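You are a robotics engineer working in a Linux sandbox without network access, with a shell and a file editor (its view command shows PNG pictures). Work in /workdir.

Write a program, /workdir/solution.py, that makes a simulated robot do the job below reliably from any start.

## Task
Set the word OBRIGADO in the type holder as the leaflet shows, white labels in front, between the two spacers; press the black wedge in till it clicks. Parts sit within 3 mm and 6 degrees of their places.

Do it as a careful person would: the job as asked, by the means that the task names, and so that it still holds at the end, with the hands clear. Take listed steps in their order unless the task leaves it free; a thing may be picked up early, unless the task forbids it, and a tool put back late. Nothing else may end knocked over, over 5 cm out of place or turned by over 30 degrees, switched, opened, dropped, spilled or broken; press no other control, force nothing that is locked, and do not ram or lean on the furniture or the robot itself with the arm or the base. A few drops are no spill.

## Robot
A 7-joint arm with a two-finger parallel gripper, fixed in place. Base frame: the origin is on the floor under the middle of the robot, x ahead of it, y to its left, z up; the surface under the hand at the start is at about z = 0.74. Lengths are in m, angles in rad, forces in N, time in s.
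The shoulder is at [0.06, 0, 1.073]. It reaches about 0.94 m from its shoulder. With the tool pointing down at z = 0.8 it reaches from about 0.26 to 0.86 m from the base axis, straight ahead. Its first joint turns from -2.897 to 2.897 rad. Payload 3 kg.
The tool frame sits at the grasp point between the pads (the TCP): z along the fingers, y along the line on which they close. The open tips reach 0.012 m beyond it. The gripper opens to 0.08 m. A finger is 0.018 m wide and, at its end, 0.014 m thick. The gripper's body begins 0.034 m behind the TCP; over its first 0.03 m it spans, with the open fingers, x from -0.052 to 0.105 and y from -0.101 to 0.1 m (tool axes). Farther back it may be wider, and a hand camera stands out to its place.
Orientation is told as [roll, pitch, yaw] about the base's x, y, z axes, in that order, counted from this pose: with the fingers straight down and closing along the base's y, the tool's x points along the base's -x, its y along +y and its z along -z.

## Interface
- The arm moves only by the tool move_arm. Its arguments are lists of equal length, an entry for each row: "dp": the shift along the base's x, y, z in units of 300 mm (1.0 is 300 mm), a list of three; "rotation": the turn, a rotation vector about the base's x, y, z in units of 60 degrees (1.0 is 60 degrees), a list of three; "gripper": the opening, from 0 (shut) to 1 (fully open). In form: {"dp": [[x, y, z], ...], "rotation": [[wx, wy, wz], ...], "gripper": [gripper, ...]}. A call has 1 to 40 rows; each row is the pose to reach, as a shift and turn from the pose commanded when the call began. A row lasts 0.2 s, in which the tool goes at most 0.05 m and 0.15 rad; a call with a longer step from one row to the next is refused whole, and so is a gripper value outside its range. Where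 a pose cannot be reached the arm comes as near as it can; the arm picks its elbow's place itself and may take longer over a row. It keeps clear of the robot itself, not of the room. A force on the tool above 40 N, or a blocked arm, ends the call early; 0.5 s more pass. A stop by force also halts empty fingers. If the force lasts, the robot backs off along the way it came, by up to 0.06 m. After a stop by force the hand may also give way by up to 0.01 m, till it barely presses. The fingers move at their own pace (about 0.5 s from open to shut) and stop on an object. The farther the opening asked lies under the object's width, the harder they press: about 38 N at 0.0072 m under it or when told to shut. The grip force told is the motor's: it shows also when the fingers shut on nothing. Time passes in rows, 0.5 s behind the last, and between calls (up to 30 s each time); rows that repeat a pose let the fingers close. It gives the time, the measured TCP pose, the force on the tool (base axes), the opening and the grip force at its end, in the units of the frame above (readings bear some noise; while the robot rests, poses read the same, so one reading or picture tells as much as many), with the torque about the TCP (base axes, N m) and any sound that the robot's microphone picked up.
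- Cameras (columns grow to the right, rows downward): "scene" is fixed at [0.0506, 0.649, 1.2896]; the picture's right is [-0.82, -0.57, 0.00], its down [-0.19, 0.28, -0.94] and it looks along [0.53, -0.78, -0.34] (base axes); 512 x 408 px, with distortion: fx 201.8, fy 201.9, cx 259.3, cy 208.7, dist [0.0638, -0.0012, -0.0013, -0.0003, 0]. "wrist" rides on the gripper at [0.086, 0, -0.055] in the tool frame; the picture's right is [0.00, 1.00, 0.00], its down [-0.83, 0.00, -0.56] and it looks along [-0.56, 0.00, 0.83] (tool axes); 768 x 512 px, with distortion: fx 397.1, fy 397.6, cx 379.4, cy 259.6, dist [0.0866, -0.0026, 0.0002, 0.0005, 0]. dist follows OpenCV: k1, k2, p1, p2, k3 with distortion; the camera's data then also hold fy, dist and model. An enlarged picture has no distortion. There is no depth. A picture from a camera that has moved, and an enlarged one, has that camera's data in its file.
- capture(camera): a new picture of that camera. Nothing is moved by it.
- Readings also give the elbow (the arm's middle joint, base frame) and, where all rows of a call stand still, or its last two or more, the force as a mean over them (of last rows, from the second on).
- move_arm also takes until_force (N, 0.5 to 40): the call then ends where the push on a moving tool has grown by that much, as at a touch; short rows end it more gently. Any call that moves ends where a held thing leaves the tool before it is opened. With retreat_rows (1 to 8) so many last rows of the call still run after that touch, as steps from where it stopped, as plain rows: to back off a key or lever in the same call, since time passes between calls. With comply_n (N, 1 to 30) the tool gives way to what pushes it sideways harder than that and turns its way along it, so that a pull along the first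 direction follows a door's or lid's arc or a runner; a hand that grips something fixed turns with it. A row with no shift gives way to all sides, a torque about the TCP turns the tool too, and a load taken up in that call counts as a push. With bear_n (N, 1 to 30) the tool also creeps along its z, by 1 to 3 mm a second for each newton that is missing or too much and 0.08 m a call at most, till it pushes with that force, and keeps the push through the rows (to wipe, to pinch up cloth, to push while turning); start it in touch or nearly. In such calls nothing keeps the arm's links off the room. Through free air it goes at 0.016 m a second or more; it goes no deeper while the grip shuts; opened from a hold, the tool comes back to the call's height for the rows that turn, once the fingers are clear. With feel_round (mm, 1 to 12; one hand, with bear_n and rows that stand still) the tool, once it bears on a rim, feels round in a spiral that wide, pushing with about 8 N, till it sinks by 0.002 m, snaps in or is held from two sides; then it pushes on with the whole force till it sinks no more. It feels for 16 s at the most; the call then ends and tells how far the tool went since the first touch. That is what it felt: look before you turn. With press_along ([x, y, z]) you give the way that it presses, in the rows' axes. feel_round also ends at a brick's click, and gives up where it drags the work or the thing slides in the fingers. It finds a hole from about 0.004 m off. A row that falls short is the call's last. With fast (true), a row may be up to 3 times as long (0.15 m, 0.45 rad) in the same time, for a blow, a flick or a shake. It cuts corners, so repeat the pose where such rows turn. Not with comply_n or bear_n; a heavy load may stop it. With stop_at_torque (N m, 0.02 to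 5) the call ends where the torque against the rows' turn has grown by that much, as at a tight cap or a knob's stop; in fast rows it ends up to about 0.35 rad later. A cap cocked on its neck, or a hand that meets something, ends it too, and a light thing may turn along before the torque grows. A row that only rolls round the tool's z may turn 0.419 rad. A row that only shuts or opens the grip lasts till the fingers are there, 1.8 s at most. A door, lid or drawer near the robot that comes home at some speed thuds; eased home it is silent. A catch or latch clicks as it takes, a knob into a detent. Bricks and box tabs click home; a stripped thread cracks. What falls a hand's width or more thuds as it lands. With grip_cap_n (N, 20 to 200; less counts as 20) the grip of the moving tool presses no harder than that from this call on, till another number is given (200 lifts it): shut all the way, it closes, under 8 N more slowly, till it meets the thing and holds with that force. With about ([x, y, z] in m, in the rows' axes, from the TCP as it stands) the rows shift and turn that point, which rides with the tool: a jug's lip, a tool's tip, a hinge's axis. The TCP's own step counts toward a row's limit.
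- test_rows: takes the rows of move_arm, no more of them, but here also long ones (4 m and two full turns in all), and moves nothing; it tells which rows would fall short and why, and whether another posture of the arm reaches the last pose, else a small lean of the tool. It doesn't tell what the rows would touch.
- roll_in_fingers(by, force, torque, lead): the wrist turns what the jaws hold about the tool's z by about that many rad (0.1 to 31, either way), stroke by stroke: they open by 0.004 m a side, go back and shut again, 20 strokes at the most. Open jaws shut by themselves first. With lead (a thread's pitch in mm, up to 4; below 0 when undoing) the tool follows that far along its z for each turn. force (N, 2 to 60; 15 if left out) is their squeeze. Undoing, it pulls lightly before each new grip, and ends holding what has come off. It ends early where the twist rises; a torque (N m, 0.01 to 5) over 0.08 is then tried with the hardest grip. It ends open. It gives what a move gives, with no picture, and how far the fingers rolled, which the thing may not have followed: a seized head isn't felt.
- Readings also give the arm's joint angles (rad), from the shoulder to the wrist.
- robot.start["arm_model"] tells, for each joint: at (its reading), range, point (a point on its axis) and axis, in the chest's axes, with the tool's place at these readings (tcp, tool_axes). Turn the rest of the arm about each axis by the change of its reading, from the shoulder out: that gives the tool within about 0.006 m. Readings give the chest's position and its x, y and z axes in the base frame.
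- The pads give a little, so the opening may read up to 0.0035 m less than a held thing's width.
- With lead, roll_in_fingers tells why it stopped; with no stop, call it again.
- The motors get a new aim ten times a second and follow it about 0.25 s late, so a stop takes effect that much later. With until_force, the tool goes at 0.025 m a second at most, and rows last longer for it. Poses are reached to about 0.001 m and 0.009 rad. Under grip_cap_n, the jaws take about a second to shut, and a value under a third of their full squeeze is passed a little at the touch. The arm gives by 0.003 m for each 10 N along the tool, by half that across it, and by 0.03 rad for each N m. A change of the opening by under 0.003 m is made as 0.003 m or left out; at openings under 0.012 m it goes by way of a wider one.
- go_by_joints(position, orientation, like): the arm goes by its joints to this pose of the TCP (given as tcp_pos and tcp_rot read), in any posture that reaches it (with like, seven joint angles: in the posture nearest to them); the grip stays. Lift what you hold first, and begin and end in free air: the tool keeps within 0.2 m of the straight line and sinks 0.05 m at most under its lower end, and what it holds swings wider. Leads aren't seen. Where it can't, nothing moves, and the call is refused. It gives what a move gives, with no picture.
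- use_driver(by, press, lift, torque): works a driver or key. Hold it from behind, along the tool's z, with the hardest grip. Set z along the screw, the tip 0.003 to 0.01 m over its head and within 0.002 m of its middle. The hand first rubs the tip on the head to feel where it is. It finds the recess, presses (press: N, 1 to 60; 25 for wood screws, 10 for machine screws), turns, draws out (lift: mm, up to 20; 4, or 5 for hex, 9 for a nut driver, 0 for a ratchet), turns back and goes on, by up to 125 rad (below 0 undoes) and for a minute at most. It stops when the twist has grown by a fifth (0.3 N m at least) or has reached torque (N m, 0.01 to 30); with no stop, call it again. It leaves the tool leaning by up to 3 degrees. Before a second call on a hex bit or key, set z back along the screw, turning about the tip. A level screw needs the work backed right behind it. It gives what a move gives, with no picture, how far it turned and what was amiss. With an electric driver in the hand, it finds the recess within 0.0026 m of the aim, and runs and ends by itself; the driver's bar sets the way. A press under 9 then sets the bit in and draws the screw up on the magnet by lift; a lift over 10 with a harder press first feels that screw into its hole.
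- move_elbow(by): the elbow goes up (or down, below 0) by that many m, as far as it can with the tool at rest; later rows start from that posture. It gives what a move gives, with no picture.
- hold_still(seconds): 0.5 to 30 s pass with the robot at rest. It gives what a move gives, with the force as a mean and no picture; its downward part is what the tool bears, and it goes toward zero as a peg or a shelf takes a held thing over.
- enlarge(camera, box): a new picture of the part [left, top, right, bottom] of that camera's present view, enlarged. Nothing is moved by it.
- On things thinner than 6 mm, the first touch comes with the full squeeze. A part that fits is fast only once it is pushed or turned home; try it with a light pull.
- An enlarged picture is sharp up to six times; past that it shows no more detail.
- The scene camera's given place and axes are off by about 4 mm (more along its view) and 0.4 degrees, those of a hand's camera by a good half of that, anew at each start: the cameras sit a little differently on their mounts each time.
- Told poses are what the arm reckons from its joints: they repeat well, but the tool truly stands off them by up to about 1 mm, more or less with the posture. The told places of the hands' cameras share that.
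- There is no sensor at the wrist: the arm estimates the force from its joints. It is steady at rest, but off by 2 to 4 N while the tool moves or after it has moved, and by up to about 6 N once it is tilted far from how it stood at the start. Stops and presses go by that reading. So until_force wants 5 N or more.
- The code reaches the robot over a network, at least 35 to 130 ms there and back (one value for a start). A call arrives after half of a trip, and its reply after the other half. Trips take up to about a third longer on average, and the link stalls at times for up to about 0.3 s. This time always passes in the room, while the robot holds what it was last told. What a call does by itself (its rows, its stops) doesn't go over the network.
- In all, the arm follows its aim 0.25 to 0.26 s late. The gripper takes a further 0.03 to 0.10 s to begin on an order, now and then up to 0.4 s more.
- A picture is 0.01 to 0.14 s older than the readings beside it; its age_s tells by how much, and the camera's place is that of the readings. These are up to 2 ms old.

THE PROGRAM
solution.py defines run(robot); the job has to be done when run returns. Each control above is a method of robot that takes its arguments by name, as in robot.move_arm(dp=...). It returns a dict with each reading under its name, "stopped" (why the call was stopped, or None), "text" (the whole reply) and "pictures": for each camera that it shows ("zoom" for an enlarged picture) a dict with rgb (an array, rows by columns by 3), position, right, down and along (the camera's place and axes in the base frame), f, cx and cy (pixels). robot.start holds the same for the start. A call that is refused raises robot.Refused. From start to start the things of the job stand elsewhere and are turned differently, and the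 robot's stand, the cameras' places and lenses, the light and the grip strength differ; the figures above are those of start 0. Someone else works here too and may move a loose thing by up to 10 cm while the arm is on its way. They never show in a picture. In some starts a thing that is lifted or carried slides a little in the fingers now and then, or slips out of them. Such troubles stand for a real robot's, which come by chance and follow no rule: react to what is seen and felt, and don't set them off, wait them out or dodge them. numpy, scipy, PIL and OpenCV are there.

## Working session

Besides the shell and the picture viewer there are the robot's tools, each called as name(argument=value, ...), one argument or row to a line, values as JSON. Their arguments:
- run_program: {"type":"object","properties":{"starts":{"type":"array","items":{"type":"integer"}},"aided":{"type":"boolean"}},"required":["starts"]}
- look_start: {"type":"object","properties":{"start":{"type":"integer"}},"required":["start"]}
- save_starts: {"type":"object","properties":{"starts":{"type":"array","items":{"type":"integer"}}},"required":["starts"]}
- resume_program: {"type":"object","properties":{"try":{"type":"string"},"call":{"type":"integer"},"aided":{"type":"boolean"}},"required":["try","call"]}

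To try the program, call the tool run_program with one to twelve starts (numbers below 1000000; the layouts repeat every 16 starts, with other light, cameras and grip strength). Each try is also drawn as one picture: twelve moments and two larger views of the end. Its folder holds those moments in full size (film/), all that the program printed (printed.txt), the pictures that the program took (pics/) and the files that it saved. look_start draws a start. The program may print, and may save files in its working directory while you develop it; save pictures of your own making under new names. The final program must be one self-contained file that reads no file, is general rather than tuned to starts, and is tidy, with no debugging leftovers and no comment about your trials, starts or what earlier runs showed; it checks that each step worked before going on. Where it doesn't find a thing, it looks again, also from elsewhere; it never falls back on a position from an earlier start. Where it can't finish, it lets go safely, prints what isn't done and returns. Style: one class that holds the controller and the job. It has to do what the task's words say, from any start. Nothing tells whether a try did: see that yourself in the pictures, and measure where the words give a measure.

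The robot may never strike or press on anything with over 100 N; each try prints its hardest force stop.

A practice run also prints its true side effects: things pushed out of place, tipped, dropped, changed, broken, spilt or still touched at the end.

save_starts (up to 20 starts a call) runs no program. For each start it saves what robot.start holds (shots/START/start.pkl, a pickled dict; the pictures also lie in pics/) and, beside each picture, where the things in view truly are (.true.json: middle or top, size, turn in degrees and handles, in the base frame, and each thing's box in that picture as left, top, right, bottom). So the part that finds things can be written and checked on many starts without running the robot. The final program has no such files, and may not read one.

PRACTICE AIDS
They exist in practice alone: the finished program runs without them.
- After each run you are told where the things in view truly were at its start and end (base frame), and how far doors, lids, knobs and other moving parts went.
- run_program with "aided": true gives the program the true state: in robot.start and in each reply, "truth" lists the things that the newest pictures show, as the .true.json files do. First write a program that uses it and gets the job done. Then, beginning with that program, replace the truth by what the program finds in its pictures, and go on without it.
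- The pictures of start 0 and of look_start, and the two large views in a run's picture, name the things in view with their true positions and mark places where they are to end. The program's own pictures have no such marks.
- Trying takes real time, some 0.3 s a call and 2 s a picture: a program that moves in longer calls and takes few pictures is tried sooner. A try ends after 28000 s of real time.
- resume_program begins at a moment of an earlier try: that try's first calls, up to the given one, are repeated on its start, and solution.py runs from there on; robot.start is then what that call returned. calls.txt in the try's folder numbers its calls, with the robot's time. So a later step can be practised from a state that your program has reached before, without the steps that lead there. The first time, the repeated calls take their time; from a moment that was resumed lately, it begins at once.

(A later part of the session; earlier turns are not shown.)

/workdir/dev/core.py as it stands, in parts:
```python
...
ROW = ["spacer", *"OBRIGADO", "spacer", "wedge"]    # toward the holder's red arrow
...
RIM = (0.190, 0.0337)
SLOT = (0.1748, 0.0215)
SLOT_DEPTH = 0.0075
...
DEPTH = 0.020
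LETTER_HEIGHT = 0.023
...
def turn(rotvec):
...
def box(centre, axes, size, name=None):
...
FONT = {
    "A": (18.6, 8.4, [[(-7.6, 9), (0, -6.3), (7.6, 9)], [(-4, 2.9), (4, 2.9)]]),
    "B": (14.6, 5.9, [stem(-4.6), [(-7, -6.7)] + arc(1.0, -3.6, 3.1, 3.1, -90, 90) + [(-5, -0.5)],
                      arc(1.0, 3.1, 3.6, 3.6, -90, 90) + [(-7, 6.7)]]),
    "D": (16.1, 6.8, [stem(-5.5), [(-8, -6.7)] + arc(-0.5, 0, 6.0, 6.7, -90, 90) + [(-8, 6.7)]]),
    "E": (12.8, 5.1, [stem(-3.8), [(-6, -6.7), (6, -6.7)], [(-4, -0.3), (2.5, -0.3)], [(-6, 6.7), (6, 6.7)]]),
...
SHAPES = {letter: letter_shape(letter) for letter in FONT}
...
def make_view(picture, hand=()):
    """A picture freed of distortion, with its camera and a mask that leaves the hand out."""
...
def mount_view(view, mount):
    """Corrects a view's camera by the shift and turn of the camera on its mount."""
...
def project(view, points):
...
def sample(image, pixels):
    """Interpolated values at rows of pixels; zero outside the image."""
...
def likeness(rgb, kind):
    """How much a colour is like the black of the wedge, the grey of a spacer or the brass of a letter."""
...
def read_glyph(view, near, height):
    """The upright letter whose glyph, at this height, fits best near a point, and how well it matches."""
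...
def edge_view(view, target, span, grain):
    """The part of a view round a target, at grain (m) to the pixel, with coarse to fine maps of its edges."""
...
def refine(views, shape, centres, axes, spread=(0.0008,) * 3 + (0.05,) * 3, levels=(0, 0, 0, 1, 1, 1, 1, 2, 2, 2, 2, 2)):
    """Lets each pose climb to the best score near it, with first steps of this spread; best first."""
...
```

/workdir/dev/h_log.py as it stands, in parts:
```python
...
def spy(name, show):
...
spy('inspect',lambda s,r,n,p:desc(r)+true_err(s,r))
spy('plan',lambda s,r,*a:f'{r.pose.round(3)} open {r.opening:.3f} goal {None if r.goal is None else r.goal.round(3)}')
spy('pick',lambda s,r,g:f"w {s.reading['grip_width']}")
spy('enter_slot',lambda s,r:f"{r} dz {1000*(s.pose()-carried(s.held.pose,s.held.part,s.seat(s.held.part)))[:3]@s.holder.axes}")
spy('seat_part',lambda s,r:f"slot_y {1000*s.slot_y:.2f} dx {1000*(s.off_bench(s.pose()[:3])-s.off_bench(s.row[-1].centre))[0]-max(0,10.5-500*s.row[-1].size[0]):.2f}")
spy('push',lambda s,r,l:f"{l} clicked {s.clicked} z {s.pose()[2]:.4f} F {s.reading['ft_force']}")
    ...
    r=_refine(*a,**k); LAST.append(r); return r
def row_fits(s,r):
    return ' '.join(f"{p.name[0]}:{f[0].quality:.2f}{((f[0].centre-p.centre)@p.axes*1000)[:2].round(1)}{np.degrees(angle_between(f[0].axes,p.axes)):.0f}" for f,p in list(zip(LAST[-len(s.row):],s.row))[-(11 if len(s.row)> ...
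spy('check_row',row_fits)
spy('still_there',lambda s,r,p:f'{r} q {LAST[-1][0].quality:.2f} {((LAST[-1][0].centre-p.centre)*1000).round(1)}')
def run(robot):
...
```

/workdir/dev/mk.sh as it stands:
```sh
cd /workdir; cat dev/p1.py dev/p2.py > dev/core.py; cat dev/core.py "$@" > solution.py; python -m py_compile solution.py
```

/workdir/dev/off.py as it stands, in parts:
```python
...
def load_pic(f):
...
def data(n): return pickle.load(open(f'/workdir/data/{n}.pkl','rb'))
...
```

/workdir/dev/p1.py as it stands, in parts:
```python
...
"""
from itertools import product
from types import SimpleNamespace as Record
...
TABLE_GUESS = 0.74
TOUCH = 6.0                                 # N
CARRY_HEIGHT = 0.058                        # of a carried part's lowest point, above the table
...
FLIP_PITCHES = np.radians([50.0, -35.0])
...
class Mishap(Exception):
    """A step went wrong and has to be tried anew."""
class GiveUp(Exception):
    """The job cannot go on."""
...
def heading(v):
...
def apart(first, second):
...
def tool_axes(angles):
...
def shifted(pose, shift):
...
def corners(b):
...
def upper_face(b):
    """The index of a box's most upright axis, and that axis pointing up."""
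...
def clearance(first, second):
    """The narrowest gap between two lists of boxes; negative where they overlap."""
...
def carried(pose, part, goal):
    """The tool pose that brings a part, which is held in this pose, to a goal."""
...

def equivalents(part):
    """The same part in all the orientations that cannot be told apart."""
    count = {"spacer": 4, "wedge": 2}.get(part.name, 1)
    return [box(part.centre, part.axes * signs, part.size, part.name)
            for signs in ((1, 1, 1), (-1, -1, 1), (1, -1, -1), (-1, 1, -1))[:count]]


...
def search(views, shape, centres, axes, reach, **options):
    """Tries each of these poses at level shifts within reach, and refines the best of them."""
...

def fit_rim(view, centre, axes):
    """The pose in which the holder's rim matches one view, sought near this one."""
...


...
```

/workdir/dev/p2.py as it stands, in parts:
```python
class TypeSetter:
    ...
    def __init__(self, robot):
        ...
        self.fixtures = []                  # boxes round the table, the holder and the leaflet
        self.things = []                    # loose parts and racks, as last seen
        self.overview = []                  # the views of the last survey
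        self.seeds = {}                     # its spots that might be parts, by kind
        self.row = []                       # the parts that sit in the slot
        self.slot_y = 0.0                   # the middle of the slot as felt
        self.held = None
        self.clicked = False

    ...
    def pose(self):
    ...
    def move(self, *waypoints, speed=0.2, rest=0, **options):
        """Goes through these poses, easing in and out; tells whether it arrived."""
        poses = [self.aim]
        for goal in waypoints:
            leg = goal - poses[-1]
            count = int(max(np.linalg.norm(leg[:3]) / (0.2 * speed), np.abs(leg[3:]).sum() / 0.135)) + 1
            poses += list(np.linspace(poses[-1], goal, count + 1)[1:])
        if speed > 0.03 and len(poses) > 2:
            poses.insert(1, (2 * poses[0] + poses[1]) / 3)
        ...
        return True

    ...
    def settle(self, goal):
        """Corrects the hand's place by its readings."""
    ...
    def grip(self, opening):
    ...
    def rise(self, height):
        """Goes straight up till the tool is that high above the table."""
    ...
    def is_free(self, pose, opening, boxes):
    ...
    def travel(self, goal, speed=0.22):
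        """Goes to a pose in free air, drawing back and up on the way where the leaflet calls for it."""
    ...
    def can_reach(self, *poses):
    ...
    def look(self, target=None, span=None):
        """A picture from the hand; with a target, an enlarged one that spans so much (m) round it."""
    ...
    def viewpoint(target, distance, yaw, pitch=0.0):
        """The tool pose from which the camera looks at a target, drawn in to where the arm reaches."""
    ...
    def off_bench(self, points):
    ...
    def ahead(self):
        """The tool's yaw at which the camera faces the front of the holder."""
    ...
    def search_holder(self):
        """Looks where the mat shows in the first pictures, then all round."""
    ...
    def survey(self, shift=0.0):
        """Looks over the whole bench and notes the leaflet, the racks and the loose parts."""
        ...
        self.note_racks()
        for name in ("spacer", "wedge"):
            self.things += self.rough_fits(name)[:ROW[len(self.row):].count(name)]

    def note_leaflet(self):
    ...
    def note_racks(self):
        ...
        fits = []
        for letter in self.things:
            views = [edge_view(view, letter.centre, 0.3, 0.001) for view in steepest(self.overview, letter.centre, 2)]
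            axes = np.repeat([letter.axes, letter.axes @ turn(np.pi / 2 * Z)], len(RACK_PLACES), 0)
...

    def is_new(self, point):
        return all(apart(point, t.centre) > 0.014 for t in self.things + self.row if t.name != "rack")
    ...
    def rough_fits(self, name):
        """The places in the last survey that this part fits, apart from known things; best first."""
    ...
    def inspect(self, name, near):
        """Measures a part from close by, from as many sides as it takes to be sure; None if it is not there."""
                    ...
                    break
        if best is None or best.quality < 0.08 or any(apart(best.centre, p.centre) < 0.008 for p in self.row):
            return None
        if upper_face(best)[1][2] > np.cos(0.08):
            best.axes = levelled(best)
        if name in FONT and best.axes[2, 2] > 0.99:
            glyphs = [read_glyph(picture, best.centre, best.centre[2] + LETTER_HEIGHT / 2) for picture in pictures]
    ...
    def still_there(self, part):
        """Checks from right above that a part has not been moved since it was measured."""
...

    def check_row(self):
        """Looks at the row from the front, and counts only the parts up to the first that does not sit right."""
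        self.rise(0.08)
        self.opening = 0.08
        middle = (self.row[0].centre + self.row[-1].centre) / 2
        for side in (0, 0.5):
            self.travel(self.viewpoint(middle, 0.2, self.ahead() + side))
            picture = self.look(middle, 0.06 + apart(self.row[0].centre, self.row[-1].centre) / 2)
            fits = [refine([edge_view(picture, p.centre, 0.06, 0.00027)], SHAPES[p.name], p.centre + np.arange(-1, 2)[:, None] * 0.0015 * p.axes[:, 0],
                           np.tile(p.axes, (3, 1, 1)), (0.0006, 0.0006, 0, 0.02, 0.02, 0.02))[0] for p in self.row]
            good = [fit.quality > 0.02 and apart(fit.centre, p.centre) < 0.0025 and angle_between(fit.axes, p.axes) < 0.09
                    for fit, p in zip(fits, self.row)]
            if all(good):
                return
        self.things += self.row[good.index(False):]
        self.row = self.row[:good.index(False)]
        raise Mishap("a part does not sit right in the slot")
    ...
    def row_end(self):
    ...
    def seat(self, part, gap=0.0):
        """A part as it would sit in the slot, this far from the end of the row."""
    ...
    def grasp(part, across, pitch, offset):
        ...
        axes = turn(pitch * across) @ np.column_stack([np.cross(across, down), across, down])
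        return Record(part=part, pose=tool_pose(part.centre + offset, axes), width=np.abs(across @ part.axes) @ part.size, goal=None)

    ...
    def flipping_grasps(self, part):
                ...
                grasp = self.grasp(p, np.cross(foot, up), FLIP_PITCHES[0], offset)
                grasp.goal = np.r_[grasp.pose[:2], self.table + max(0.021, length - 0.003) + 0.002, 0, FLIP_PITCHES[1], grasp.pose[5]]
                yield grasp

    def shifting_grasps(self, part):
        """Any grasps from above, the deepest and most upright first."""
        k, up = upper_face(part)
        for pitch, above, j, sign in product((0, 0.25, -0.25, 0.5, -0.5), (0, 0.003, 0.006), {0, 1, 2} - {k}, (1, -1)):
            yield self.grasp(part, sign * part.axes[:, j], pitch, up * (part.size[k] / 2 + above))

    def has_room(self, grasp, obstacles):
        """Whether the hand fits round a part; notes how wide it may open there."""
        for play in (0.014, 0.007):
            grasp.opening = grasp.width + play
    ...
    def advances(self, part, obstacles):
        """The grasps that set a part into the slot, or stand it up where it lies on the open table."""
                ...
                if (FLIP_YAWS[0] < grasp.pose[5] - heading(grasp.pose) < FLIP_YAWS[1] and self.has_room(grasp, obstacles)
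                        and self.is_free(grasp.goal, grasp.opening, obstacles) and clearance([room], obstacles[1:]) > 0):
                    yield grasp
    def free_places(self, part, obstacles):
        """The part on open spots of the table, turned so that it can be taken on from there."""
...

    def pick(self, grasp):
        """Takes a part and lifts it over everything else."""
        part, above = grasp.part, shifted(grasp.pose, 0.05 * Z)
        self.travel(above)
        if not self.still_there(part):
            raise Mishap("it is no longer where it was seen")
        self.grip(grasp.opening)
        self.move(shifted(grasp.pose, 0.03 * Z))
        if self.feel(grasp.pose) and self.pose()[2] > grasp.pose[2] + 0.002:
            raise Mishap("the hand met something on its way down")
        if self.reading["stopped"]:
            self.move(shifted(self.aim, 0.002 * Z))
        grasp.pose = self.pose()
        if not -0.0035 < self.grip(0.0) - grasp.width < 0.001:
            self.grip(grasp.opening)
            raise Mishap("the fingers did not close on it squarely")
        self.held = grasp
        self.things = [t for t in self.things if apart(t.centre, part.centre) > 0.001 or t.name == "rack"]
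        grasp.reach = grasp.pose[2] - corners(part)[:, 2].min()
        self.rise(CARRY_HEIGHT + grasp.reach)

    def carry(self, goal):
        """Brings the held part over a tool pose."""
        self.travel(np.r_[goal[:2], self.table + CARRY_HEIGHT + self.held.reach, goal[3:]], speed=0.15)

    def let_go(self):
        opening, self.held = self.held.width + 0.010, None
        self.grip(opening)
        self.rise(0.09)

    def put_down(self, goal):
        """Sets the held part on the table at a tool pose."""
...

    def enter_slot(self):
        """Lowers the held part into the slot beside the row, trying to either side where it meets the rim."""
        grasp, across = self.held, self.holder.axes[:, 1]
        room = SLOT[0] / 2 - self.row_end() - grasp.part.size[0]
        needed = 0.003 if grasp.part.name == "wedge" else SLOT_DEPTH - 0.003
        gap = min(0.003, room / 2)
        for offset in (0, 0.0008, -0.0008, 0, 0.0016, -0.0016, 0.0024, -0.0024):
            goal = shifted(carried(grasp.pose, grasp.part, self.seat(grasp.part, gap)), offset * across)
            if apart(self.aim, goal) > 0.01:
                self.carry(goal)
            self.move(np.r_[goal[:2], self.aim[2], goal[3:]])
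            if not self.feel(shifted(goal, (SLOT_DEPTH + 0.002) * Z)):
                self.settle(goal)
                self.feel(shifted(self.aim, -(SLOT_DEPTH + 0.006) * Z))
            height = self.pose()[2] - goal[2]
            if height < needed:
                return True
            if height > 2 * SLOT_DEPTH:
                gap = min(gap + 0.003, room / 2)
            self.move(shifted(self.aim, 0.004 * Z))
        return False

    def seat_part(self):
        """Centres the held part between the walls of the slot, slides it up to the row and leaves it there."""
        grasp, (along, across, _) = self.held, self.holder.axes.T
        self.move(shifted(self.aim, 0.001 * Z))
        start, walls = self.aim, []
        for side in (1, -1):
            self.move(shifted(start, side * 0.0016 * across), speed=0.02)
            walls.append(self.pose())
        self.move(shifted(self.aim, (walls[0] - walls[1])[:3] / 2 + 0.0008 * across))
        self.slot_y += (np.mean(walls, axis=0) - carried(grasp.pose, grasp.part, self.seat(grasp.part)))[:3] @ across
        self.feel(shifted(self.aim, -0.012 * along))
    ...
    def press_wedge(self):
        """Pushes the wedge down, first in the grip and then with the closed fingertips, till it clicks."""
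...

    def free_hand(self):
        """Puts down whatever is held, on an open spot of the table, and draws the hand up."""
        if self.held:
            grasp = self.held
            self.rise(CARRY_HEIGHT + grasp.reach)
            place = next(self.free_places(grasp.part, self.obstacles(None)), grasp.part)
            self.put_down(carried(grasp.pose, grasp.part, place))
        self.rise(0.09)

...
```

View /workdir/view/a.png

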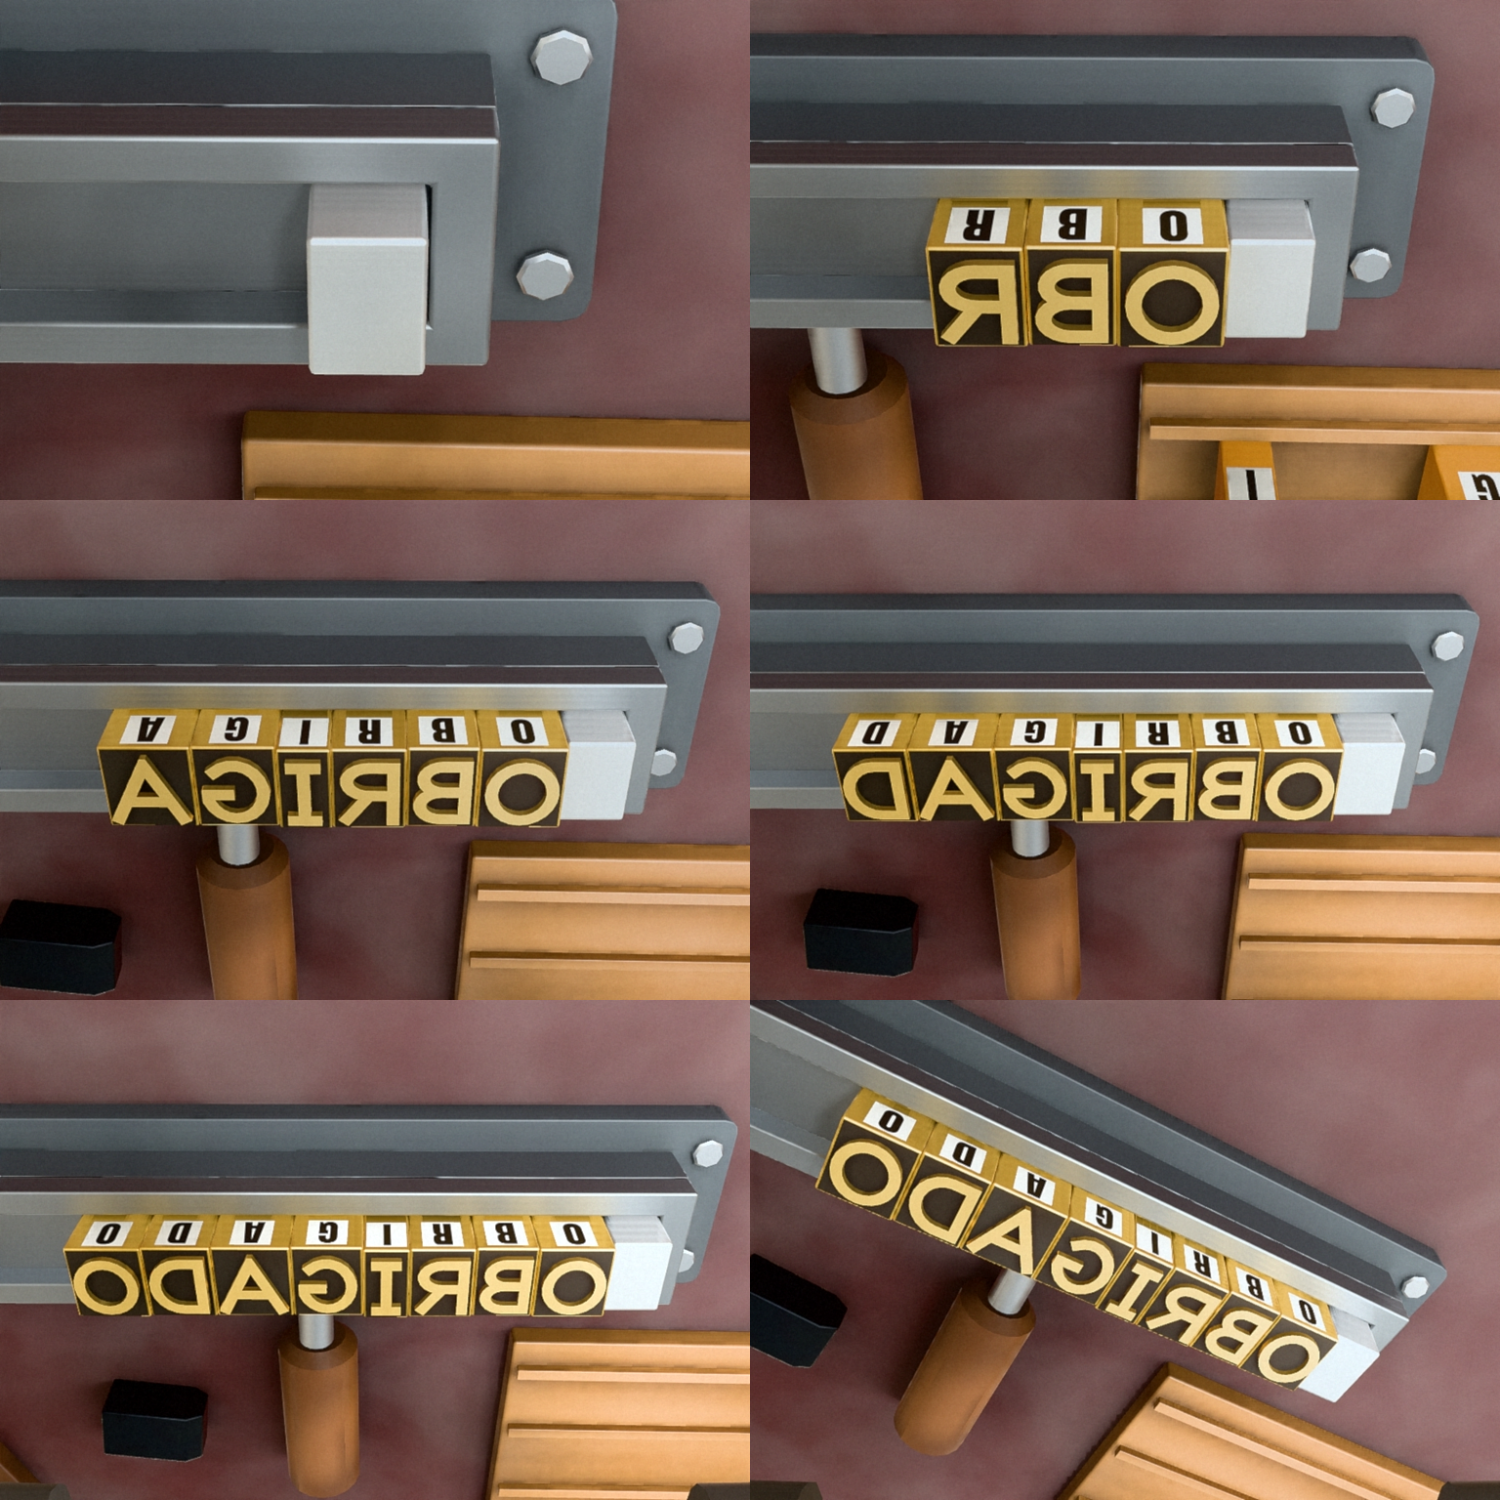

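```bash
cd /workdir && cat > /tmp/a.py <<'E'
exec(open('/workdir/dev/off.py').read())
import re,time
mount=np.array([-0.,-0.0011,-0.0037,-0.0018,-0.0005,0.0004])
H=box([0.5933,0.0518,0.772],turn(np.radians(-89.86)*Z),[*RIM,0])
row=[];x=-SLOT[0]/2
for n in ROW[:10]:
    s=SHAPES[n].size; row.append(box(H.centre+H.axes@np.array([x+0.0001+s[0]/2,0,-SLOT_DEPTH+s[2]/2]),H.axes,s,n)); x+=s[0]+0.0001
def seated(shape):
    keep=shape.points[:,2]>SLOT_DEPTH-shape.size[2]/2
    normals=shape.normals*(np.abs(shape.normals[...,:1])<0.5)
    return Record(name='x',size=shape.size,points=shape.points[keep],tangents=shape.tangents[keep],normals=normals[keep],spacing=shape.spacing)
for k,c in zip((1,2,3,4,5,6,7,8,9,9),(72,106,140,172,203,235,264,296,360,362)):
    v=mount_view(make_view(load_pic(f'runs/016_start3/pics/{c:03d}_zoom.png')),mount)
    out=[]
    for p in row[:k+1]:
        f=refine([edge_view(v,p.centre,0.06,0.00027)],seated(SHAPES[p.name]),p.centre+np.arange(-1,2)[:,None]*0.0012*p.axes[:,0],np.tile(p.axes,(3,1,1)),(0.0006,0.0006,0,0,0,0.01))[0]
        s=f"{p.name[0]}:{f.quality:.2f}{((f.centre-p.centre)@p.axes*1000)[:2].round(1)}"
        if p.name in FONT:
            g=read_glyph(v,p.centre,p.centre[2]+LETTER_HEIGHT/2)
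            spots=np.array([[(x,-DEPTH/2,z) for x in (-0.0035,0.0035) for z in (0.001,0.003,0.005)]])
            s+=f"{g.name}{g.match:.2f}/{likeness(sample(v.rgb,project(v,p.centre+spots@p.axes.T)).mean(1),'letter')[0]:.2f}"
        out.append(s)
    print(k,' '.join(out))
E
python /tmp/a.py
```

```text
1 s:0.30[0.2 0.4] O:-0.14[-0.2 -3. ]L0.68/0.00
2 s:0.30[-0.1  0.4] O:0.30[-0.2  0.3]O0.93/0.04 B:-0.14[-0.7 -0.3]A0.65/0.00
3 s:0.28[-0.2  0.4] O:0.26[-0.3  0.3]O0.91/0.01 B:0.23[-0.4  0.1]B0.89/0.05 R:-0.17[-0.9 -1.8]L0.65/0.01
4 s:0.24[-0.1  0.3] O:0.28[-0.3  0.3]O0.90/0.00 B:0.25[-0.6  0. ]B0.88/0.03 R:0.23[-0.4  0.1]R0.88/0.08 I:-0.14[-0.7 -0.3]L0.75/0.03
5 s:0.25[-0.2  0.6] O:0.26[-0.2  0.5]O0.86/0.00 B:0.21[-0.5  0.4]B0.83/0.01 R:0.19[-0.6  0.6]R0.88/0.06 I:0.21[-0.4  0.8]I0.90/0.09 G:-0.18[-0.9 -2.9]L0.67/0.03
6 s:0.26[-0.4  0.7] O:0.23[-0.4  0.6]O0.84/0.00 B:0.19[-0.7  0.4]B0.87/0.01 R:0.19[-0.8  0.7]R0.91/0.05 I:0.18[-0.6  0.9]I0.84/0.08 G:0.20[-0.4  0.3]G0.86/0.08 A:-0.15[-1.  -2.9]L0.65/0.04
7 s:0.26[-0.3  0.6] O:0.22[-0.2  0.5]O0.86/0.00 B:0.21[-0.6  0.3]B0.84/0.00 R:0.22[-0.6  0.6]R0.86/0.03 I:0.14[-0.5  0.7]I0.89/0.07 G:0.19[-0.3  0.1]G0.87/0.08 A:0.13[-0.4 -0.2]A0.91/0.09 D:-0.15[-0.9 -3. ]L0.68/0.04
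8 s:0.20[-0.2  0.7] O:0.22[-0.1  0.5]O0.88/0.00 B:0.20[-0.3  0.3]B0.88/0.01 R:0.22[-0.5  0.5]R0.83/0.03 I:0.21[-0.2  0.7]I0.94/0.02 G:0.19[-0.2  0.1]G0.91/0.07 A:0.13[-0.1 -0.1]A0.94/0.09 D:0.21[-0.2  0.3]D0.93/0.10 O:-0.16[-0.6 -3.3]L0.65/0.04
9 s:0.15[-0.1  0.4] O:0.22[-0.   0.2]O0.90/0.00 B:0.18[-0.3  0.1]B0.91/0.00 R:0.18[-0.4  0.3]R0.83/0.00 I:0.20[-0.   0.4]I0.92/0.00 G:0.18[-0.3 -0.1]G0.91/0.00 A:0.16[-0.2 -0.2]A0.92/0.08 D:0.18[-0.4  0.1]D0.93/0.11 O:0.18[-0.3  0.4]O0.91/0.10 s:-0.09[ 0.5 -1.2]
9 s:0.08[-0.3  0.2] O:0.14[-0.3  0. ]O0.86/0.00 B:0.10[-0.6 -0.2]B0.93/0.04 R:0.11[-0.7  0.1]R0.92/0.00 I:0.10[-0.3  0.3]I0.84/0.00 G:0.13[-0.5 -0.3]G0.86/0.00 A:0.08[-0.4 -0.6]A0.86/0.00 D:0.13[-0.6 -0.2]D0.89/0.01 O:0.17[-0.5  0.1]O0.90/0.05 s:-0.02[-0.9 -0.7]
```

```bash
cd /workdir && cp dev/p1.py dev/p1_v1.py && cp dev/p2.py dev/p2_v1.py && python - <<'E'
import re
p=open('dev/p1.py').read()
p=p.replace('''def equivalents(part):''','''def in_row(shape):
    """The edges of a part that still show when it sits in the slot between others."""
    shown = shape.points[:, 2] > SLOT_DEPTH - shape.size[2] / 2
    normals = shape.normals * (np.abs(shape.normals[..., :1]) < 0.5)
    return Record(name=None, size=shape.size, spacing=shape.spacing,
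                  points=shape.points[shown], tangents=shape.tangents[shown], normals=normals[shown])


def equivalents(part):''')
p=p.replace('''def fit_rim(view, centre, axes):''','''def has_its_colour(view, part):
    """Whether the middle of a part shows the colour that goes with its name."""
    spots = np.array(list(product((-0.3, 0, 0.3), repeat=3))) * part.size
    return likeness(sample(view.rgb, project(view, part.centre + spots[None] @ part.axes.T)), part.name).mean() > 0.1


def sits_right(view, part):
    """Whether a view from the front shows a part at its place in the row; a letter with its glyph and its label."""
    starts = part.centre + np.array([[-0.0012], [0], [0.0012]]) * part.axes[:, 0]
    fit = refine([edge_view(view, part.centre, 0.06, 0.00027)], in_row(SHAPES[part.name]), starts,
                 np.tile(part.axes, (3, 1, 1)), (0.0006, 0.0006, 0, 0, 0, 0.01))[0]
    if fit.quality < 0.03 or apart(fit.centre, part.centre) > 0.0025:
        return False
    if part.name not in FONT:
        return has_its_colour(view, box(fit.centre + part.size[2] / 2 * Z, part.axes, part.size * (1, 1, 0), part.name))
    label = np.array([[(x, -DEPTH / 2, z) for x in (-0.003, 0.003) for z in (0.001, 0.003, 0.005)]])
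    brass = likeness(sample(view.rgb, project(view, fit.centre + label @ part.axes.T)).mean(1), part.name)
    return brass[0] < 0.3 and read_glyph(view, fit.centre, fit.centre[2] + LETTER_HEIGHT / 2).name == part.name


def fit_rim(view, centre, axes):''')
open('dev/p1.py','w').write(p)

s=open('dev/p2.py').read()
def rep(a,b):
    global s
    assert s.count(a)==1,(s.count(a),a)
    s=s.replace(a,b)
def method(name,new):
    global s
    m=re.search(r'    def '+name+r'\(.*?(?=\n    def |\n    @|\n    # ---|\n\ndef )',s,re.S)
    s=s[:m.start()]+new.strip('\n')+'\n'+s[m.end():]
rep('''        for goal in waypoints:
            leg = goal - poses[-1]
            count = int(max(np.linalg.norm(leg[:3]) / (0.2 * speed), np.abs(leg[3:]).sum() / 0.135)) + 1
''','''        for goal, pace in zip(waypoints, np.broadcast_to(speed, len(waypoints))):
            leg = goal - poses[-1]
            count = int(max(np.linalg.norm(leg[:3]) / (0.2 * pace), np.abs(leg[3:]).sum() / 0.135)) + 1
''')
rep('if speed > 0.03 and len(poses) > 2:','if pace > 0.03 and len(poses) > 2:')
method('feel','''
    def feel(self, goal):
        """Goes slowly toward a pose, creeping at the end, till something is touched; tells whether it was."""
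        way = goal - self.aim
        creep = min(1, 0.016 / (np.linalg.norm(way[:3]) + 1e-9))
        return not self.move(goal - creep * way, goal, speed=(0.02, 0.008), until_force=TOUCH)
''')
rep('''        for name in ("spacer", "wedge"):
            self.things += self.rough_fits(name)[:ROW[len(self.row):].count(name)]
''','''        for name in sorted(set(ROW)):
            missing = ROW.count(name) - sum(t.name == name for t in self.things + self.row)
            if missing > 0:
                self.things += self.rough_fits(name)[:missing]
''')
rep('''        if best is None or best.quality < 0.08 or any(apart(best.centre, p.centre) < 0.008 for p in self.row):
            return None
''','''        if best is None or best.quality < 0.08 or any(apart(best.centre, p.centre) < 0.008 for p in self.row):
            return None
        if not any(has_its_colour(picture, best) for picture in pictures):
            return None
''')
method('find','''
    def measure(self, spot):
        """Measures a known part anew; forgets it, and gives None, where it is not there."""
        part = self.inspect(spot.name, spot.centre)
        self.forget(spot)
        if part:
            self.forget(part)
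            self.things.append(part)
        return part

    def forget(self, part):
        self.things = [t for t in self.things if t.name == "rack" or np.linalg.norm(t.centre - part.centre) > 0.008]

    def find(self, name):
        """A loose part of this name, measured from close by; surveys the bench anew where it is not found."""
        for shift in (None, 0.0, 0.07, -0.07):
            if shift is not None:
                self.survey(shift)
            spots = [t for t in self.things if t.name == name]
            for spot in spots if shift is None or spots and name in FONT and "match" in vars(spots[0]) else spots + self.rough_fits(name)[:2]:
                part = self.measure(spot)
                if part:
                    return part
        raise GiveUp(f"no loose {name} was found")
''')
method('check_row','''
    def check_row(self):
        """Looks at the row from the front, and counts only the parts up to the first that does not sit right."""
        self.rise(0.08)
        self.opening = 0.08
        doubtful = list(range(len(self.row)))
        for side in (0, 0.4, -0.4):
            first, last = self.row[doubtful[0]].centre, self.row[doubtful[-1]].centre
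            self.travel(self.viewpoint((first + last) / 2, 0.2, self.ahead() + side))
            view = self.look((first + last) / 2, 0.06 + apart(first, last) / 2)
            doubtful = [k for k in doubtful if not sits_right(view, self.row[k])]
            if not doubtful:
                return
        self.row, self.things = self.row[:doubtful[0]], []
        raise Mishap(f"the {ROW[doubtful[0]]} does not sit right in the slot")
''')
open('dev/p2.py','w').write(s)
E
grep -n "def \|^class" dev/p2.py | wc -l
```

```text
57
```

```bash
cd /workdir && cat > dev/ed.py <<'E'
import re
class Src:
    def __init__(s,f): s.f=f; s.t=open(f).read()
    def rep(s,a,b):
        assert s.t.count(a)==1,(s.t.count(a),a)
        s.t=s.t.replace(a,b)
    def method(s,name,new):
        m=re.search(r'    def '+name+r'\(.*?(?=\n    def |\n    @|\n    # ---|\n\ndef )',s.t,re.S)
        s.t=s.t[:m.start()]+(new.strip('\n')+'\n' if new.strip() else '')+s.t[m.end()+(0 if new.strip() else 1):]
    def func(s,name,new):
        m=re.search(r'^def '+name+r'\(.*?(?=\n\n\n|\n\n\Z)',s.t,re.S|re.M)
        s.t=s.t[:m.start()]+new.strip('\n')+s.t[m.end()+(0 if new.strip() else 3):]
    def save(s): open(s.f,'w').write(s.t)
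E
python - <<'E'
exec(open('dev/ed.py').read())
s=Src('dev/p2.py')
s.rep('''        self.slot_y = 0.0                   # the middle of the slot as felt
''','''        self.slot_y = 0.0                   # where the last part went in, across the slot
        self.barred = []                    # tool poses at which a grasp has failed
''')
s.rep('''        self.things = []
        glyphs =''','''        self.things = self.strays()
        glyphs =''')
s.rep('''        for letter in self.things:
            views = [edge_view(view, letter.centre, 0.3''','''        for letter in self.things[len(self.strays()):]:
            views = [edge_view(view, letter.centre, 0.3''')
s.rep('''    def is_new(self, point):''','''    def strays(self):
        """The parts in or over the slot that do not belong to the row, from the arrow's end on."""
        slot = box(self.holder.centre, self.holder.axes, (*SLOT, 0.04))
        parts = [t for t in self.things if t.name != "rack" and clearance([t], [slot]) < 0]
        return sorted(parts, key=lambda t: -self.off_bench(t.centre)[0])

    def is_new(self, point):''')
s.rep('''            self.things.append(part)
        return part
''','''            self.things.insert(0, part)
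        return part
''')
s.method('find','''
    def candidates(self, name):
        """Spots where a part may be: where it was last seen, then what new surveys from other places show."""
        yield from [t for t in self.things if t.name == name][:1]
        for shift in (0.0, 0.07, -0.07):
            self.survey(shift)
            yield from [t for t in self.things if t.name == name]
            yield from self.rough_fits(name)[:2]

    def find(self, name):
        for spot in self.candidates(name):
            part = self.measure(spot)
            if part:
                return part
        raise GiveUp(f"no loose {name} was found")
''')
s.rep('''        self.row, self.things = self.row[:doubtful[0]], []
''','''        self.row, self.things = self.row[:doubtful[0]], self.things + self.row[doubtful[0]:]
''')
s.method('shifting_grasps','''
    def shifting_grasps(self, part):
        """Any grasps from above; the deepest, most upright and most central first."""
        k, up = upper_face(part)
        for pitch, aside, above, j, sign in product((0, 0.25, -0.25, 0.5, -0.5), (0, 0.003, -0.003, 0.006, -0.006),
                                                    (0, 0.003, 0.006), {0, 1, 2} - {k}, (1, -1)):
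            offset = up * (part.size[k] / 2 + above) + aside * part.axes[:, 3 - j - k]
            yield self.grasp(part, sign * part.axes[:, j], pitch, offset)
''')
s.t=s.t.replace('''width=np.abs(across @ part.axes) @ part.size, goal=None)''','''width=np.abs(across @ part.axes) @ part.size, goals=[])''')
s.rep('''grasp.goal = np.r_[grasp.pose[:2], self.table + max(0.021, length - 0.003) + 0.002, 0, FLIP_PITCHES[1], grasp.pose[5]]''',
'''grasp.goals = [np.r_[grasp.pose[:2], self.table + max(0.021, length - 0.003) + 0.002, 0, FLIP_PITCHES[1], grasp.pose[5]]]''')
s.rep('self.is_free(grasp.goal, grasp.opening','self.is_free(grasp.goals[0], grasp.opening')
s.method('plan','''
    def drop_offs(self, grasp, places, obstacles):
        """The tool poses that put a grasped part on these places."""
        goals = [carried(grasp.pose, grasp.part, place) for place in places]
        return [goal for goal in goals if self.is_free(shifted(goal, 0.002 * Z), grasp.opening, obstacles) and goal[5] > heading(goal) - 1]

    def is_untried(self, grasp):
        tried = any(np.all(np.abs(grasp.pose - pose) < np.repeat([0.002, 0.1], 3)) for pose in self.barred)
        return not tried and self.can_reach(shifted(grasp.pose, 0.05 * Z), grasp.pose)

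    def plan(self, part, aside):
        """The next grasp of a part: with no goals it sets it in the slot, else it puts it down at one of those tool poses."""
        obstacles = self.obstacles(part)
        for grasp in sorted([] if aside else self.advances(part, obstacles), key=lambda g: abs(g.pose[5] - self.ahead() - np.pi / 2)):
            if self.is_untried(grasp):
                return grasp
        places = list(self.free_places(part, obstacles))
        for grasp in self.shifting_grasps(part):
            if self.has_room(grasp, obstacles) and self.is_untried(grasp):
                grasp.goals = self.drop_offs(grasp, places, obstacles)
                if grasp.goals:
                    return grasp
        raise GiveUp(f"the {part.name} lies where the hand cannot take it")
''')
s.method('pick','''
    def pick(self, grasp):
        """Takes a part and lifts it over everything else."""
        part = grasp.part
        self.travel(shifted(grasp.pose, 0.05 * Z))
        if not self.still_there(part):
            raise Mishap("it is no longer where it was seen")
        self.barred.append(grasp.pose)
        self.grip(grasp.opening)
        if self.feel(grasp.pose):
            if self.pose()[2] > grasp.pose[2] + 0.002:
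                raise Mishap("the hand met something on its way down")
            self.move(shifted(self.aim, 0.002 * Z))
        grasp.pose = self.pose()
        if not -0.0035 < self.grip(0.0) - grasp.width < 0.001:
            self.grip(grasp.opening)
            raise Mishap("the fingers did not close on it squarely")
        self.barred.pop()
        self.forget(part)
        self.held, grasp.reach = grasp, grasp.pose[2] - corners(part)[:, 2].min()
''')
s.method('carry','''
    def carry(self, goal):
        """Lifts the held part over everything else and brings it over a tool pose."""
        height = CARRY_HEIGHT + self.held.reach
        self.rise(height)
        self.travel(np.r_[goal[:2], self.table + height, goal[3:]], speed=0.15)
''')
s.rep('"""Takes a part and lifts it over everything else."""','"""Closes the fingers on a part."""')
s.method('put_down','''
    def put_down(self, goals):
        """Sets the held part on the table, at the first of these tool poses where nothing is in the way."""
        grasp = self.held
        for goal in goals:
            self.carry(goal)
            self.feel(shifted(goal, -0.008 * Z))
            if self.pose()[2] < goal[2] + 0.01:
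                break
        rotation = tool_axes(self.aim[3:]) @ tool_axes(grasp.pose[3:]).T
        centre = self.pose()[:3] + rotation @ (grasp.part.centre - grasp.pose[:3])
        self.things.insert(0, box(centre, rotation @ grasp.part.axes, grasp.part.size, grasp.part.name))
        self.let_go()
''')
s.method('enter_slot','''
    def enter_slot(self):
        """Lowers the held part into the slot beside the row, trying to either side where it meets the rim."""
        grasp, across = self.held, self.holder.axes[:, 1]
        room = SLOT[0] / 2 - self.row_end() - grasp.part.size[0]
        gap, rim = min(0.003, room / 2), SLOT_DEPTH
        self.carry(carried(grasp.pose, grasp.part, self.seat(grasp.part, gap)))
        for offset in (0, 0.0008, -0.0008, 0, 0.0016, -0.0016, 0.0008, -0.0008, 0.0024, -0.0024):
            goal = shifted(carried(grasp.pose, grasp.part, self.seat(grasp.part, gap)), offset * across)
            self.move(np.r_[goal[:2], self.aim[2], goal[3:]])
            if self.aim[2] < goal[2] + rim + 0.003 or not self.feel(shifted(goal, (rim + 0.003) * Z)):
                self.settle(goal)
                self.feel(shifted(self.aim, (goal[2] - self.aim[2] - 0.004) * Z))
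            height = self.pose()[2] - goal[2]
            if height < rim - 0.004:
                self.slot_y += offset
                return
            if height > 2 * SLOT_DEPTH:
                gap = min(gap + 0.003, room / 2)
            else:
                rim = max(rim, height)
            self.move(shifted(self.aim, 0.003 * Z))
        raise Mishap("it would not go into the slot")
''')
s.method('seat_part','''
    def seat_part(self):
        """Slides the held part along the slot up to the row and leaves it there."""
        along = self.holder.axes[:, 0]
        self.move(shifted(self.aim, 0.001 * Z))
        self.feel(shifted(self.aim, -0.012 * along))
        self.move(shifted(self.aim, 0.0005 * along))
        self.row.append(self.seat(self.held.part, 0.0001))
        self.let_go()
''')
s.method('advance','''
    def advance(self):
        """Takes a part one step on: out of the way, to a free spot, onto its foot or into the slot."""
        strays = self.strays()
        part = self.measure(strays[0]) if strays else self.find(ROW[len(self.row)])
        if not part:
            raise Mishap("a part is not where it was left")
        grasp = self.plan(part, aside=bool(self.strays()))
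        self.pick(grasp)
        if grasp.goals:
            self.put_down(grasp.goals)
            return
        self.enter_slot()
        if part.name == "wedge":
            self.press_wedge()
        else:
            self.seat_part()
        self.check_row()
''')
s.method('free_hand','''
    def free_hand(self):
        """Puts down whatever is held, on an open spot of the table or where it came from, and draws the hand up."""
        if self.held:
            obstacles = self.obstacles(None)
            self.put_down(self.drop_offs(self.held, self.free_places(self.held.part, obstacles), obstacles) + [self.held.pose])
        self.rise(0.09)
''')
s.method('run','''
    def fill_row(self):
        """Goes on part by part; after each mishap it frees the hand and looks over the bench again."""
        upset, best, tries = True, 0, 0
        while len(self.row) < len(ROW):
            best, tries = (len(self.row), 1) if len(self.row) > best else (best, tries + 1)
            if tries > MOST_TRIES + 2 * (best - len(self.row)):
                raise GiveUp("too much went wrong")
            try:
                if upset:
                    self.free_hand()
                    self.survey()
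                self.advance()
                upset = False
            except Mishap as mishap:
                print(f"Part {len(self.row) + 1}: {mishap}.")
                upset = True

    def run(self):
        try:
            self.search_holder()
            self.fill_row()
            print("The word is set and the wedge is in.")
        except (GiveUp, Mishap, self.robot.Refused) as error:
            print(f"Not done: {error}. Still to set: {', '.join(ROW[len(self.row):])}.")
            with suppress(Mishap, self.robot.Refused):
                self.free_hand()
        self.rise(0.25)
''')
s.save()
s=Src('dev/p1.py')
s.rep('from itertools import product','from contextlib import suppress\nfrom itertools import product')
s.rep('TOUCH = 6.0 ','MOST_TRIES = 12                             # steps that one part may take\nTOUCH = 6.0 ')
s.save()
s=Src('dev/h_log.py')
s.rep("goal {None if r.goal is None else r.goal.round(3)}","goal {r.goals[0].round(3) if r.goals else None}")
s.rep('''f"{r} dz {1000*(s.pose()-carried(s.held.pose,s.held.part,s.seat(s.held.part)))[:3]@s.holder.axes}"''','''f"slot_y {1000*s.slot_y:.1f} dz {(1000*(s.pose()-carried(s.held.pose,s.held.part,s.seat(s.held.part)))[:3]@s.holder.axes).round(1)}"''')
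s.rep('''slot_y {1000*s.slot_y:.2f} dx''','dx')
i=s.t.index('def row_fits'); j=s.t.index("spy('still_there'")
s.t=s.t[:i]+'''_sits=sits_right; ROWLOG=[]
def sits_right(v,p):
    r=_sits(v,p); f=LAST[-1][0]; ROWLOG.append((f.quality,f"{p.name[0]}:{f.quality:.2f}{((f.centre-p.centre)@p.axes*1000)[:2].round(1)}"))
    if not r: print('   doubt',ROWLOG[-1][1])
    return r
def row_fits(s,r):
    o=' '.join(t for q,t in ROWLOG) if len(s.row)>9 else f'{ROWLOG[-1][1]} min {min(ROWLOG)[1]}'
    ROWLOG.clear(); return o
spy('check_row',row_fits)
'''+s.t[j:]
s.save()
E
sh dev/mk.sh dev/h_log.py
```

```text
(no output)
```

run_program(
  starts=[3],
  aided=true,
)

```text
start 3: the program ran to its end; ended at 465 s after 357 calls; force stops 0; side effects: none; picture: runs/017_start3/film.png
truly, at the start (base frame, m): type spacer middle [0.433, 0.189, 0.749], turned -73.0 degrees; letter o type middle [0.756, -0.118, 0.76], turned -67.0 degrees; letter b type middle [0.725, 0.181, 0.76], turned -91.0 degrees; letter r type middle [0.705, -0.14, 0.76], turned -67.0 degrees; letter i type middle [0.668, 0.133, 0.76], turned -91.0 degrees; letter g type middle [0.669, 0.182, 0.76], turned -91.0 degrees; letter a type middle [0.726, 0.229, 0.76], turned -91.0 degrees; letter d type middle [0.724, 0.132, 0.76], turned -91.0 degrees; letter o type middle [0.776, -0.163, 0.76], turned -67.0 degrees; type spacer middle [0.549, 0.184, 0.749], turned 168.0 degrees; type wedge middle [0.678, -0.006, 0.748], turned 82.0 degrees; letter e type middle [0.67, 0.231, 0.76], turned -91.0 degrees; light type rack middle [0.697, 0.181, 0.745], turned -91.0 degrees; letter p type middle [0.686, -0.095, 0.76], turned -67.0 degrees; letter l type middle [0.737, -0.073, 0.76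], turned -67.0 degrees
truly, at the end (base frame, m): type spacer middle [0.593, -0.012, 0.774], turned -90.0 degrees; letter o type middle [0.593, 0.004, 0.776], turned -90.0 degrees; letter b type middle [0.593, 0.098, 0.776], turned -90.0 degrees; letter r type middle [0.593, 0.083, 0.776], turned -90.0 degrees; letter i type middle [0.593, 0.07, 0.776], turned -90.0 degrees; letter g type middle [0.593, 0.056, 0.776], turned -90.0 degrees; letter a type middle [0.593, 0.038, 0.776], turned -90.0 degrees; letter d type middle [0.593, 0.021, 0.776], turned -90.0 degrees; letter o type middle [0.593, 0.114, 0.776], turned -90.0 degrees; type spacer middle [0.593, 0.13, 0.774], turned 90.0 degrees; type wedge middle [0.678, -0.006, 0.748], turned 82.0 degrees; letter p type middle [0.686, -0.095, 0.76], turned -67.0 degrees; letter l type middle [0.737, -0.073, 0.76], turned -67.0 degrees; dark type rack middle [0.731, -0.129, 0.745], turned -67.0 degrees; letter u type middle [0.724, -0.185, 0.76], turned -67.0 degrees; type leaflet middle [0.932, 0.033, 0.873], turned -90.0 degrees
min I:0.14[0.1 0.5] (0.1s)
#171 inspect G [0.6686 0.1837 0.7609] yaw -91 up [ 0. -0.  1.] q 0.32 | letter g type d [-0.4  1.7  0.9] yaw -91.0 tilt 0 (0.4s)
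#172 plan [0.668 0.182 0.772 0.    0.    1.546] open 0.034 goal None (0.0s)
#174 still_there True q 0.25 [ 0.4 -0.   0. ] (0.0s)
#177 pick w 0.0194 (0.0s)
#185 enter_slot slot_y 0.0 dz [3.4 0.4 0.6] (0.0s)
#190 seat_part dx 0.39 (0.0s)
#192 check_row G:0.19[0.  0.5] min I:0.19[-0.1  0.7] (0.2s)
#196 inspect A [0.7254 0.2316 0.7609] yaw -91 up [ 0. -0.  1.] q 0.31 | letter a type d [-0.6  2.6  0.9] yaw -91.0 tilt 0 (0.4s)
#197 plan [0.725 0.23  0.772 0.    0.    1.545] open 0.034 goal None (0.0s)
#199 still_there True q 0.22 [0.2 0.  0. ] (0.0s)
#202 pick w 0.0194 (0.0s)
#210 enter_slot slot_y 0.0 dz [3.5 0.4 0.5] (0.0s)
#215 seat_part dx -0.81 (0.0s)
#217 check_row A:0.16[0.1 0.1] min A:0.16[0.1 0.1] (0.2s)
#221 inspect D [0.7238 0.1336 0.7608] yaw -91 up [0. 0. 1.] q 0.34 | letter d type d [-0.2  1.6  0.8] yaw -91.0 tilt 0 (0.5s)
#222 plan [0.724 0.131 0.772 0.    0.    1.548] open 0.034 goal None (0.0s)
#224 still_there True q 0.22 [0.  0.2 0. ] (0.0s)
#227 pick w 0.0194 (0.0s)
#232 enter_slot slot_y 0.0 dz [3.2 0.7 0.7] (0.0s)
#237 seat_part dx -0.31 (0.0s)
#239 check_row D:0.20[-0.2  0. ] min A:0.16[-0.3  0.3] (0.2s)
#243 inspect O [ 0.757  -0.1157  0.7607] yaw -67 up [0. 0. 1.] q 0.30 | letter o type d [1.  2.3 0.7] yaw -67.0 tilt 0 (0.4s)
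#244 plan [ 0.758 -0.117  0.772  0.     0.     1.973] open 0.034 goal None (0.0s)
#246 still_there True q 0.28 [-0.2  0.   0. ] (0.0s)
#249 pick w 0.0196 (0.0s)
#254 enter_slot slot_y 0.0 dz [ 2.8 -0.1 -0.3] (0.0s)
#259 seat_part dx -0.61 (0.0s)
#261 check_row O:0.18[-0.1 -0.2] min A:0.15[-0.   0.3] (0.2s)
#265 inspect spacer [0.4334 0.1911 0.7507] yaw 108 up [ 0.  0. -1.] q 0.24 | type spacer d [0.4 2.1 1.7] yaw -73.0 tilt 0 (0.3s)
#266 plan [0.434 0.188 0.764 0.    0.    1.876] open 0.034 goal None (0.0s)
#268 still_there True q 0.36 [ 0.2 -0.1  0. ] (0.0s)
#271 pick w 0.0191 (0.0s)
#279 enter_slot slot_y 0.0 dz [3.3 0.5 0.4] (0.0s)
#284 seat_part dx 0.59 (0.0s)
#286 check_row s:0.12[-0.   0.1] O:0.20[0.1 0.2] B:0.16[-0.1  0.5] R:0.16[-0.2 -0.1] I:0.18[0.2 0.4] G:0.19[0.1 0.4] A:0.16[0.2 0.2] D:0.20[ 0.1 -0.1] O:0.18[ 0.  -0.2] s:0.24[0.2 0.4] (0.2s)
#290 inspect wedge [ 0.678  -0.0037  0.7488] yaw -98 up [-1.  0.  0.] q 0.22 | type wedge d [0.  2.3 0.8] yaw 82.0 tilt 90 (0.4s)
Not done: the wedge lies where the hand cannot take it. Still to set: wedge.
cpu 15
```

```bash
cd /workdir && python - <<'E'
exec(open('/workdir/dev/off.py').read())
d=data(3); print(d.keys()); 
for k,v in d.items(): print(k,type(v), (list(v[0].keys()) if isinstance(v,list) and isinstance(v[0],dict) else list(v.keys()) if isinstance(v,dict) else v))
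E
ls shots/3 shots/3/pics; head -c 900 shots/3/pics/*wrist.true.json
```

```text
dict_keys(['pics', 'mount', 'centre', 'yaw', 'things'])
pics <class 'list'> ['tag', 'pic', 'truth', 'pos', 'rot', 'w']
mount <class 'numpy.ndarray'> [ 0.0001 -0.0006 -0.0041  0.     -0.0013  0.0073]
centre <class 'numpy.ndarray'> [0.5933 0.0518 0.7721]
yaw <class 'numpy.float64'> 4.707184060197555
things <class 'list'> ['name', 'centre', 'size', 'yaw', 'tilt', 'foot_top_z']
shots/3:
pics
start.pkl

shots/3/pics:
000_scene.json
000_scene.png
000_scene.true.json
000_wrist.json
000_wrist.png
000_wrist.true.json
{"time_s": 0.0, "things": [{"name": "type spacer", "centre": [0.433, 0.189, 0.749], "size": [0.014, 0.02, 0.019], "yaw": -73.0, "tilt": 0, "foot_top_z": [0.74, 0.759], "box": [465, 109, 492, 146]}, {"name": "letter o type", "centre": [0.756, -0.118, 0.76], "size": [0.018, 0.02, 0.023], "yaw": -67.0, "tilt": 0, "foot_top_z": [0.748, 0.771]}, {"name": "letter b type", "centre": [0.725, 0.181, 0.76], "size": [0.015, 0.02, 0.023], "yaw": -91.0, "tilt": 0, "foot_top_z": [0.748, 0.771], "box": [430, 368, 446, 393]}, {"name": "letter r type", "centre": [0.705, -0.14, 0.76], "size": [0.015, 0.02, 0.023], "yaw": -67.0, "tilt": 0, "foot_top_z": [0.748, 0.771], "box": [140, 356, 173, 386]}, {"name": "letter i type", "centre": [0.668, 0.133, 0.76], "size": [0.011, 0.02, 0.023], "yaw": -91.0, "tilt": 0, "foot_top_z": [0.748, 0.771], "box": [393, 333, 405, 359]}, {"name": "letter g type", "centre": [0
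```

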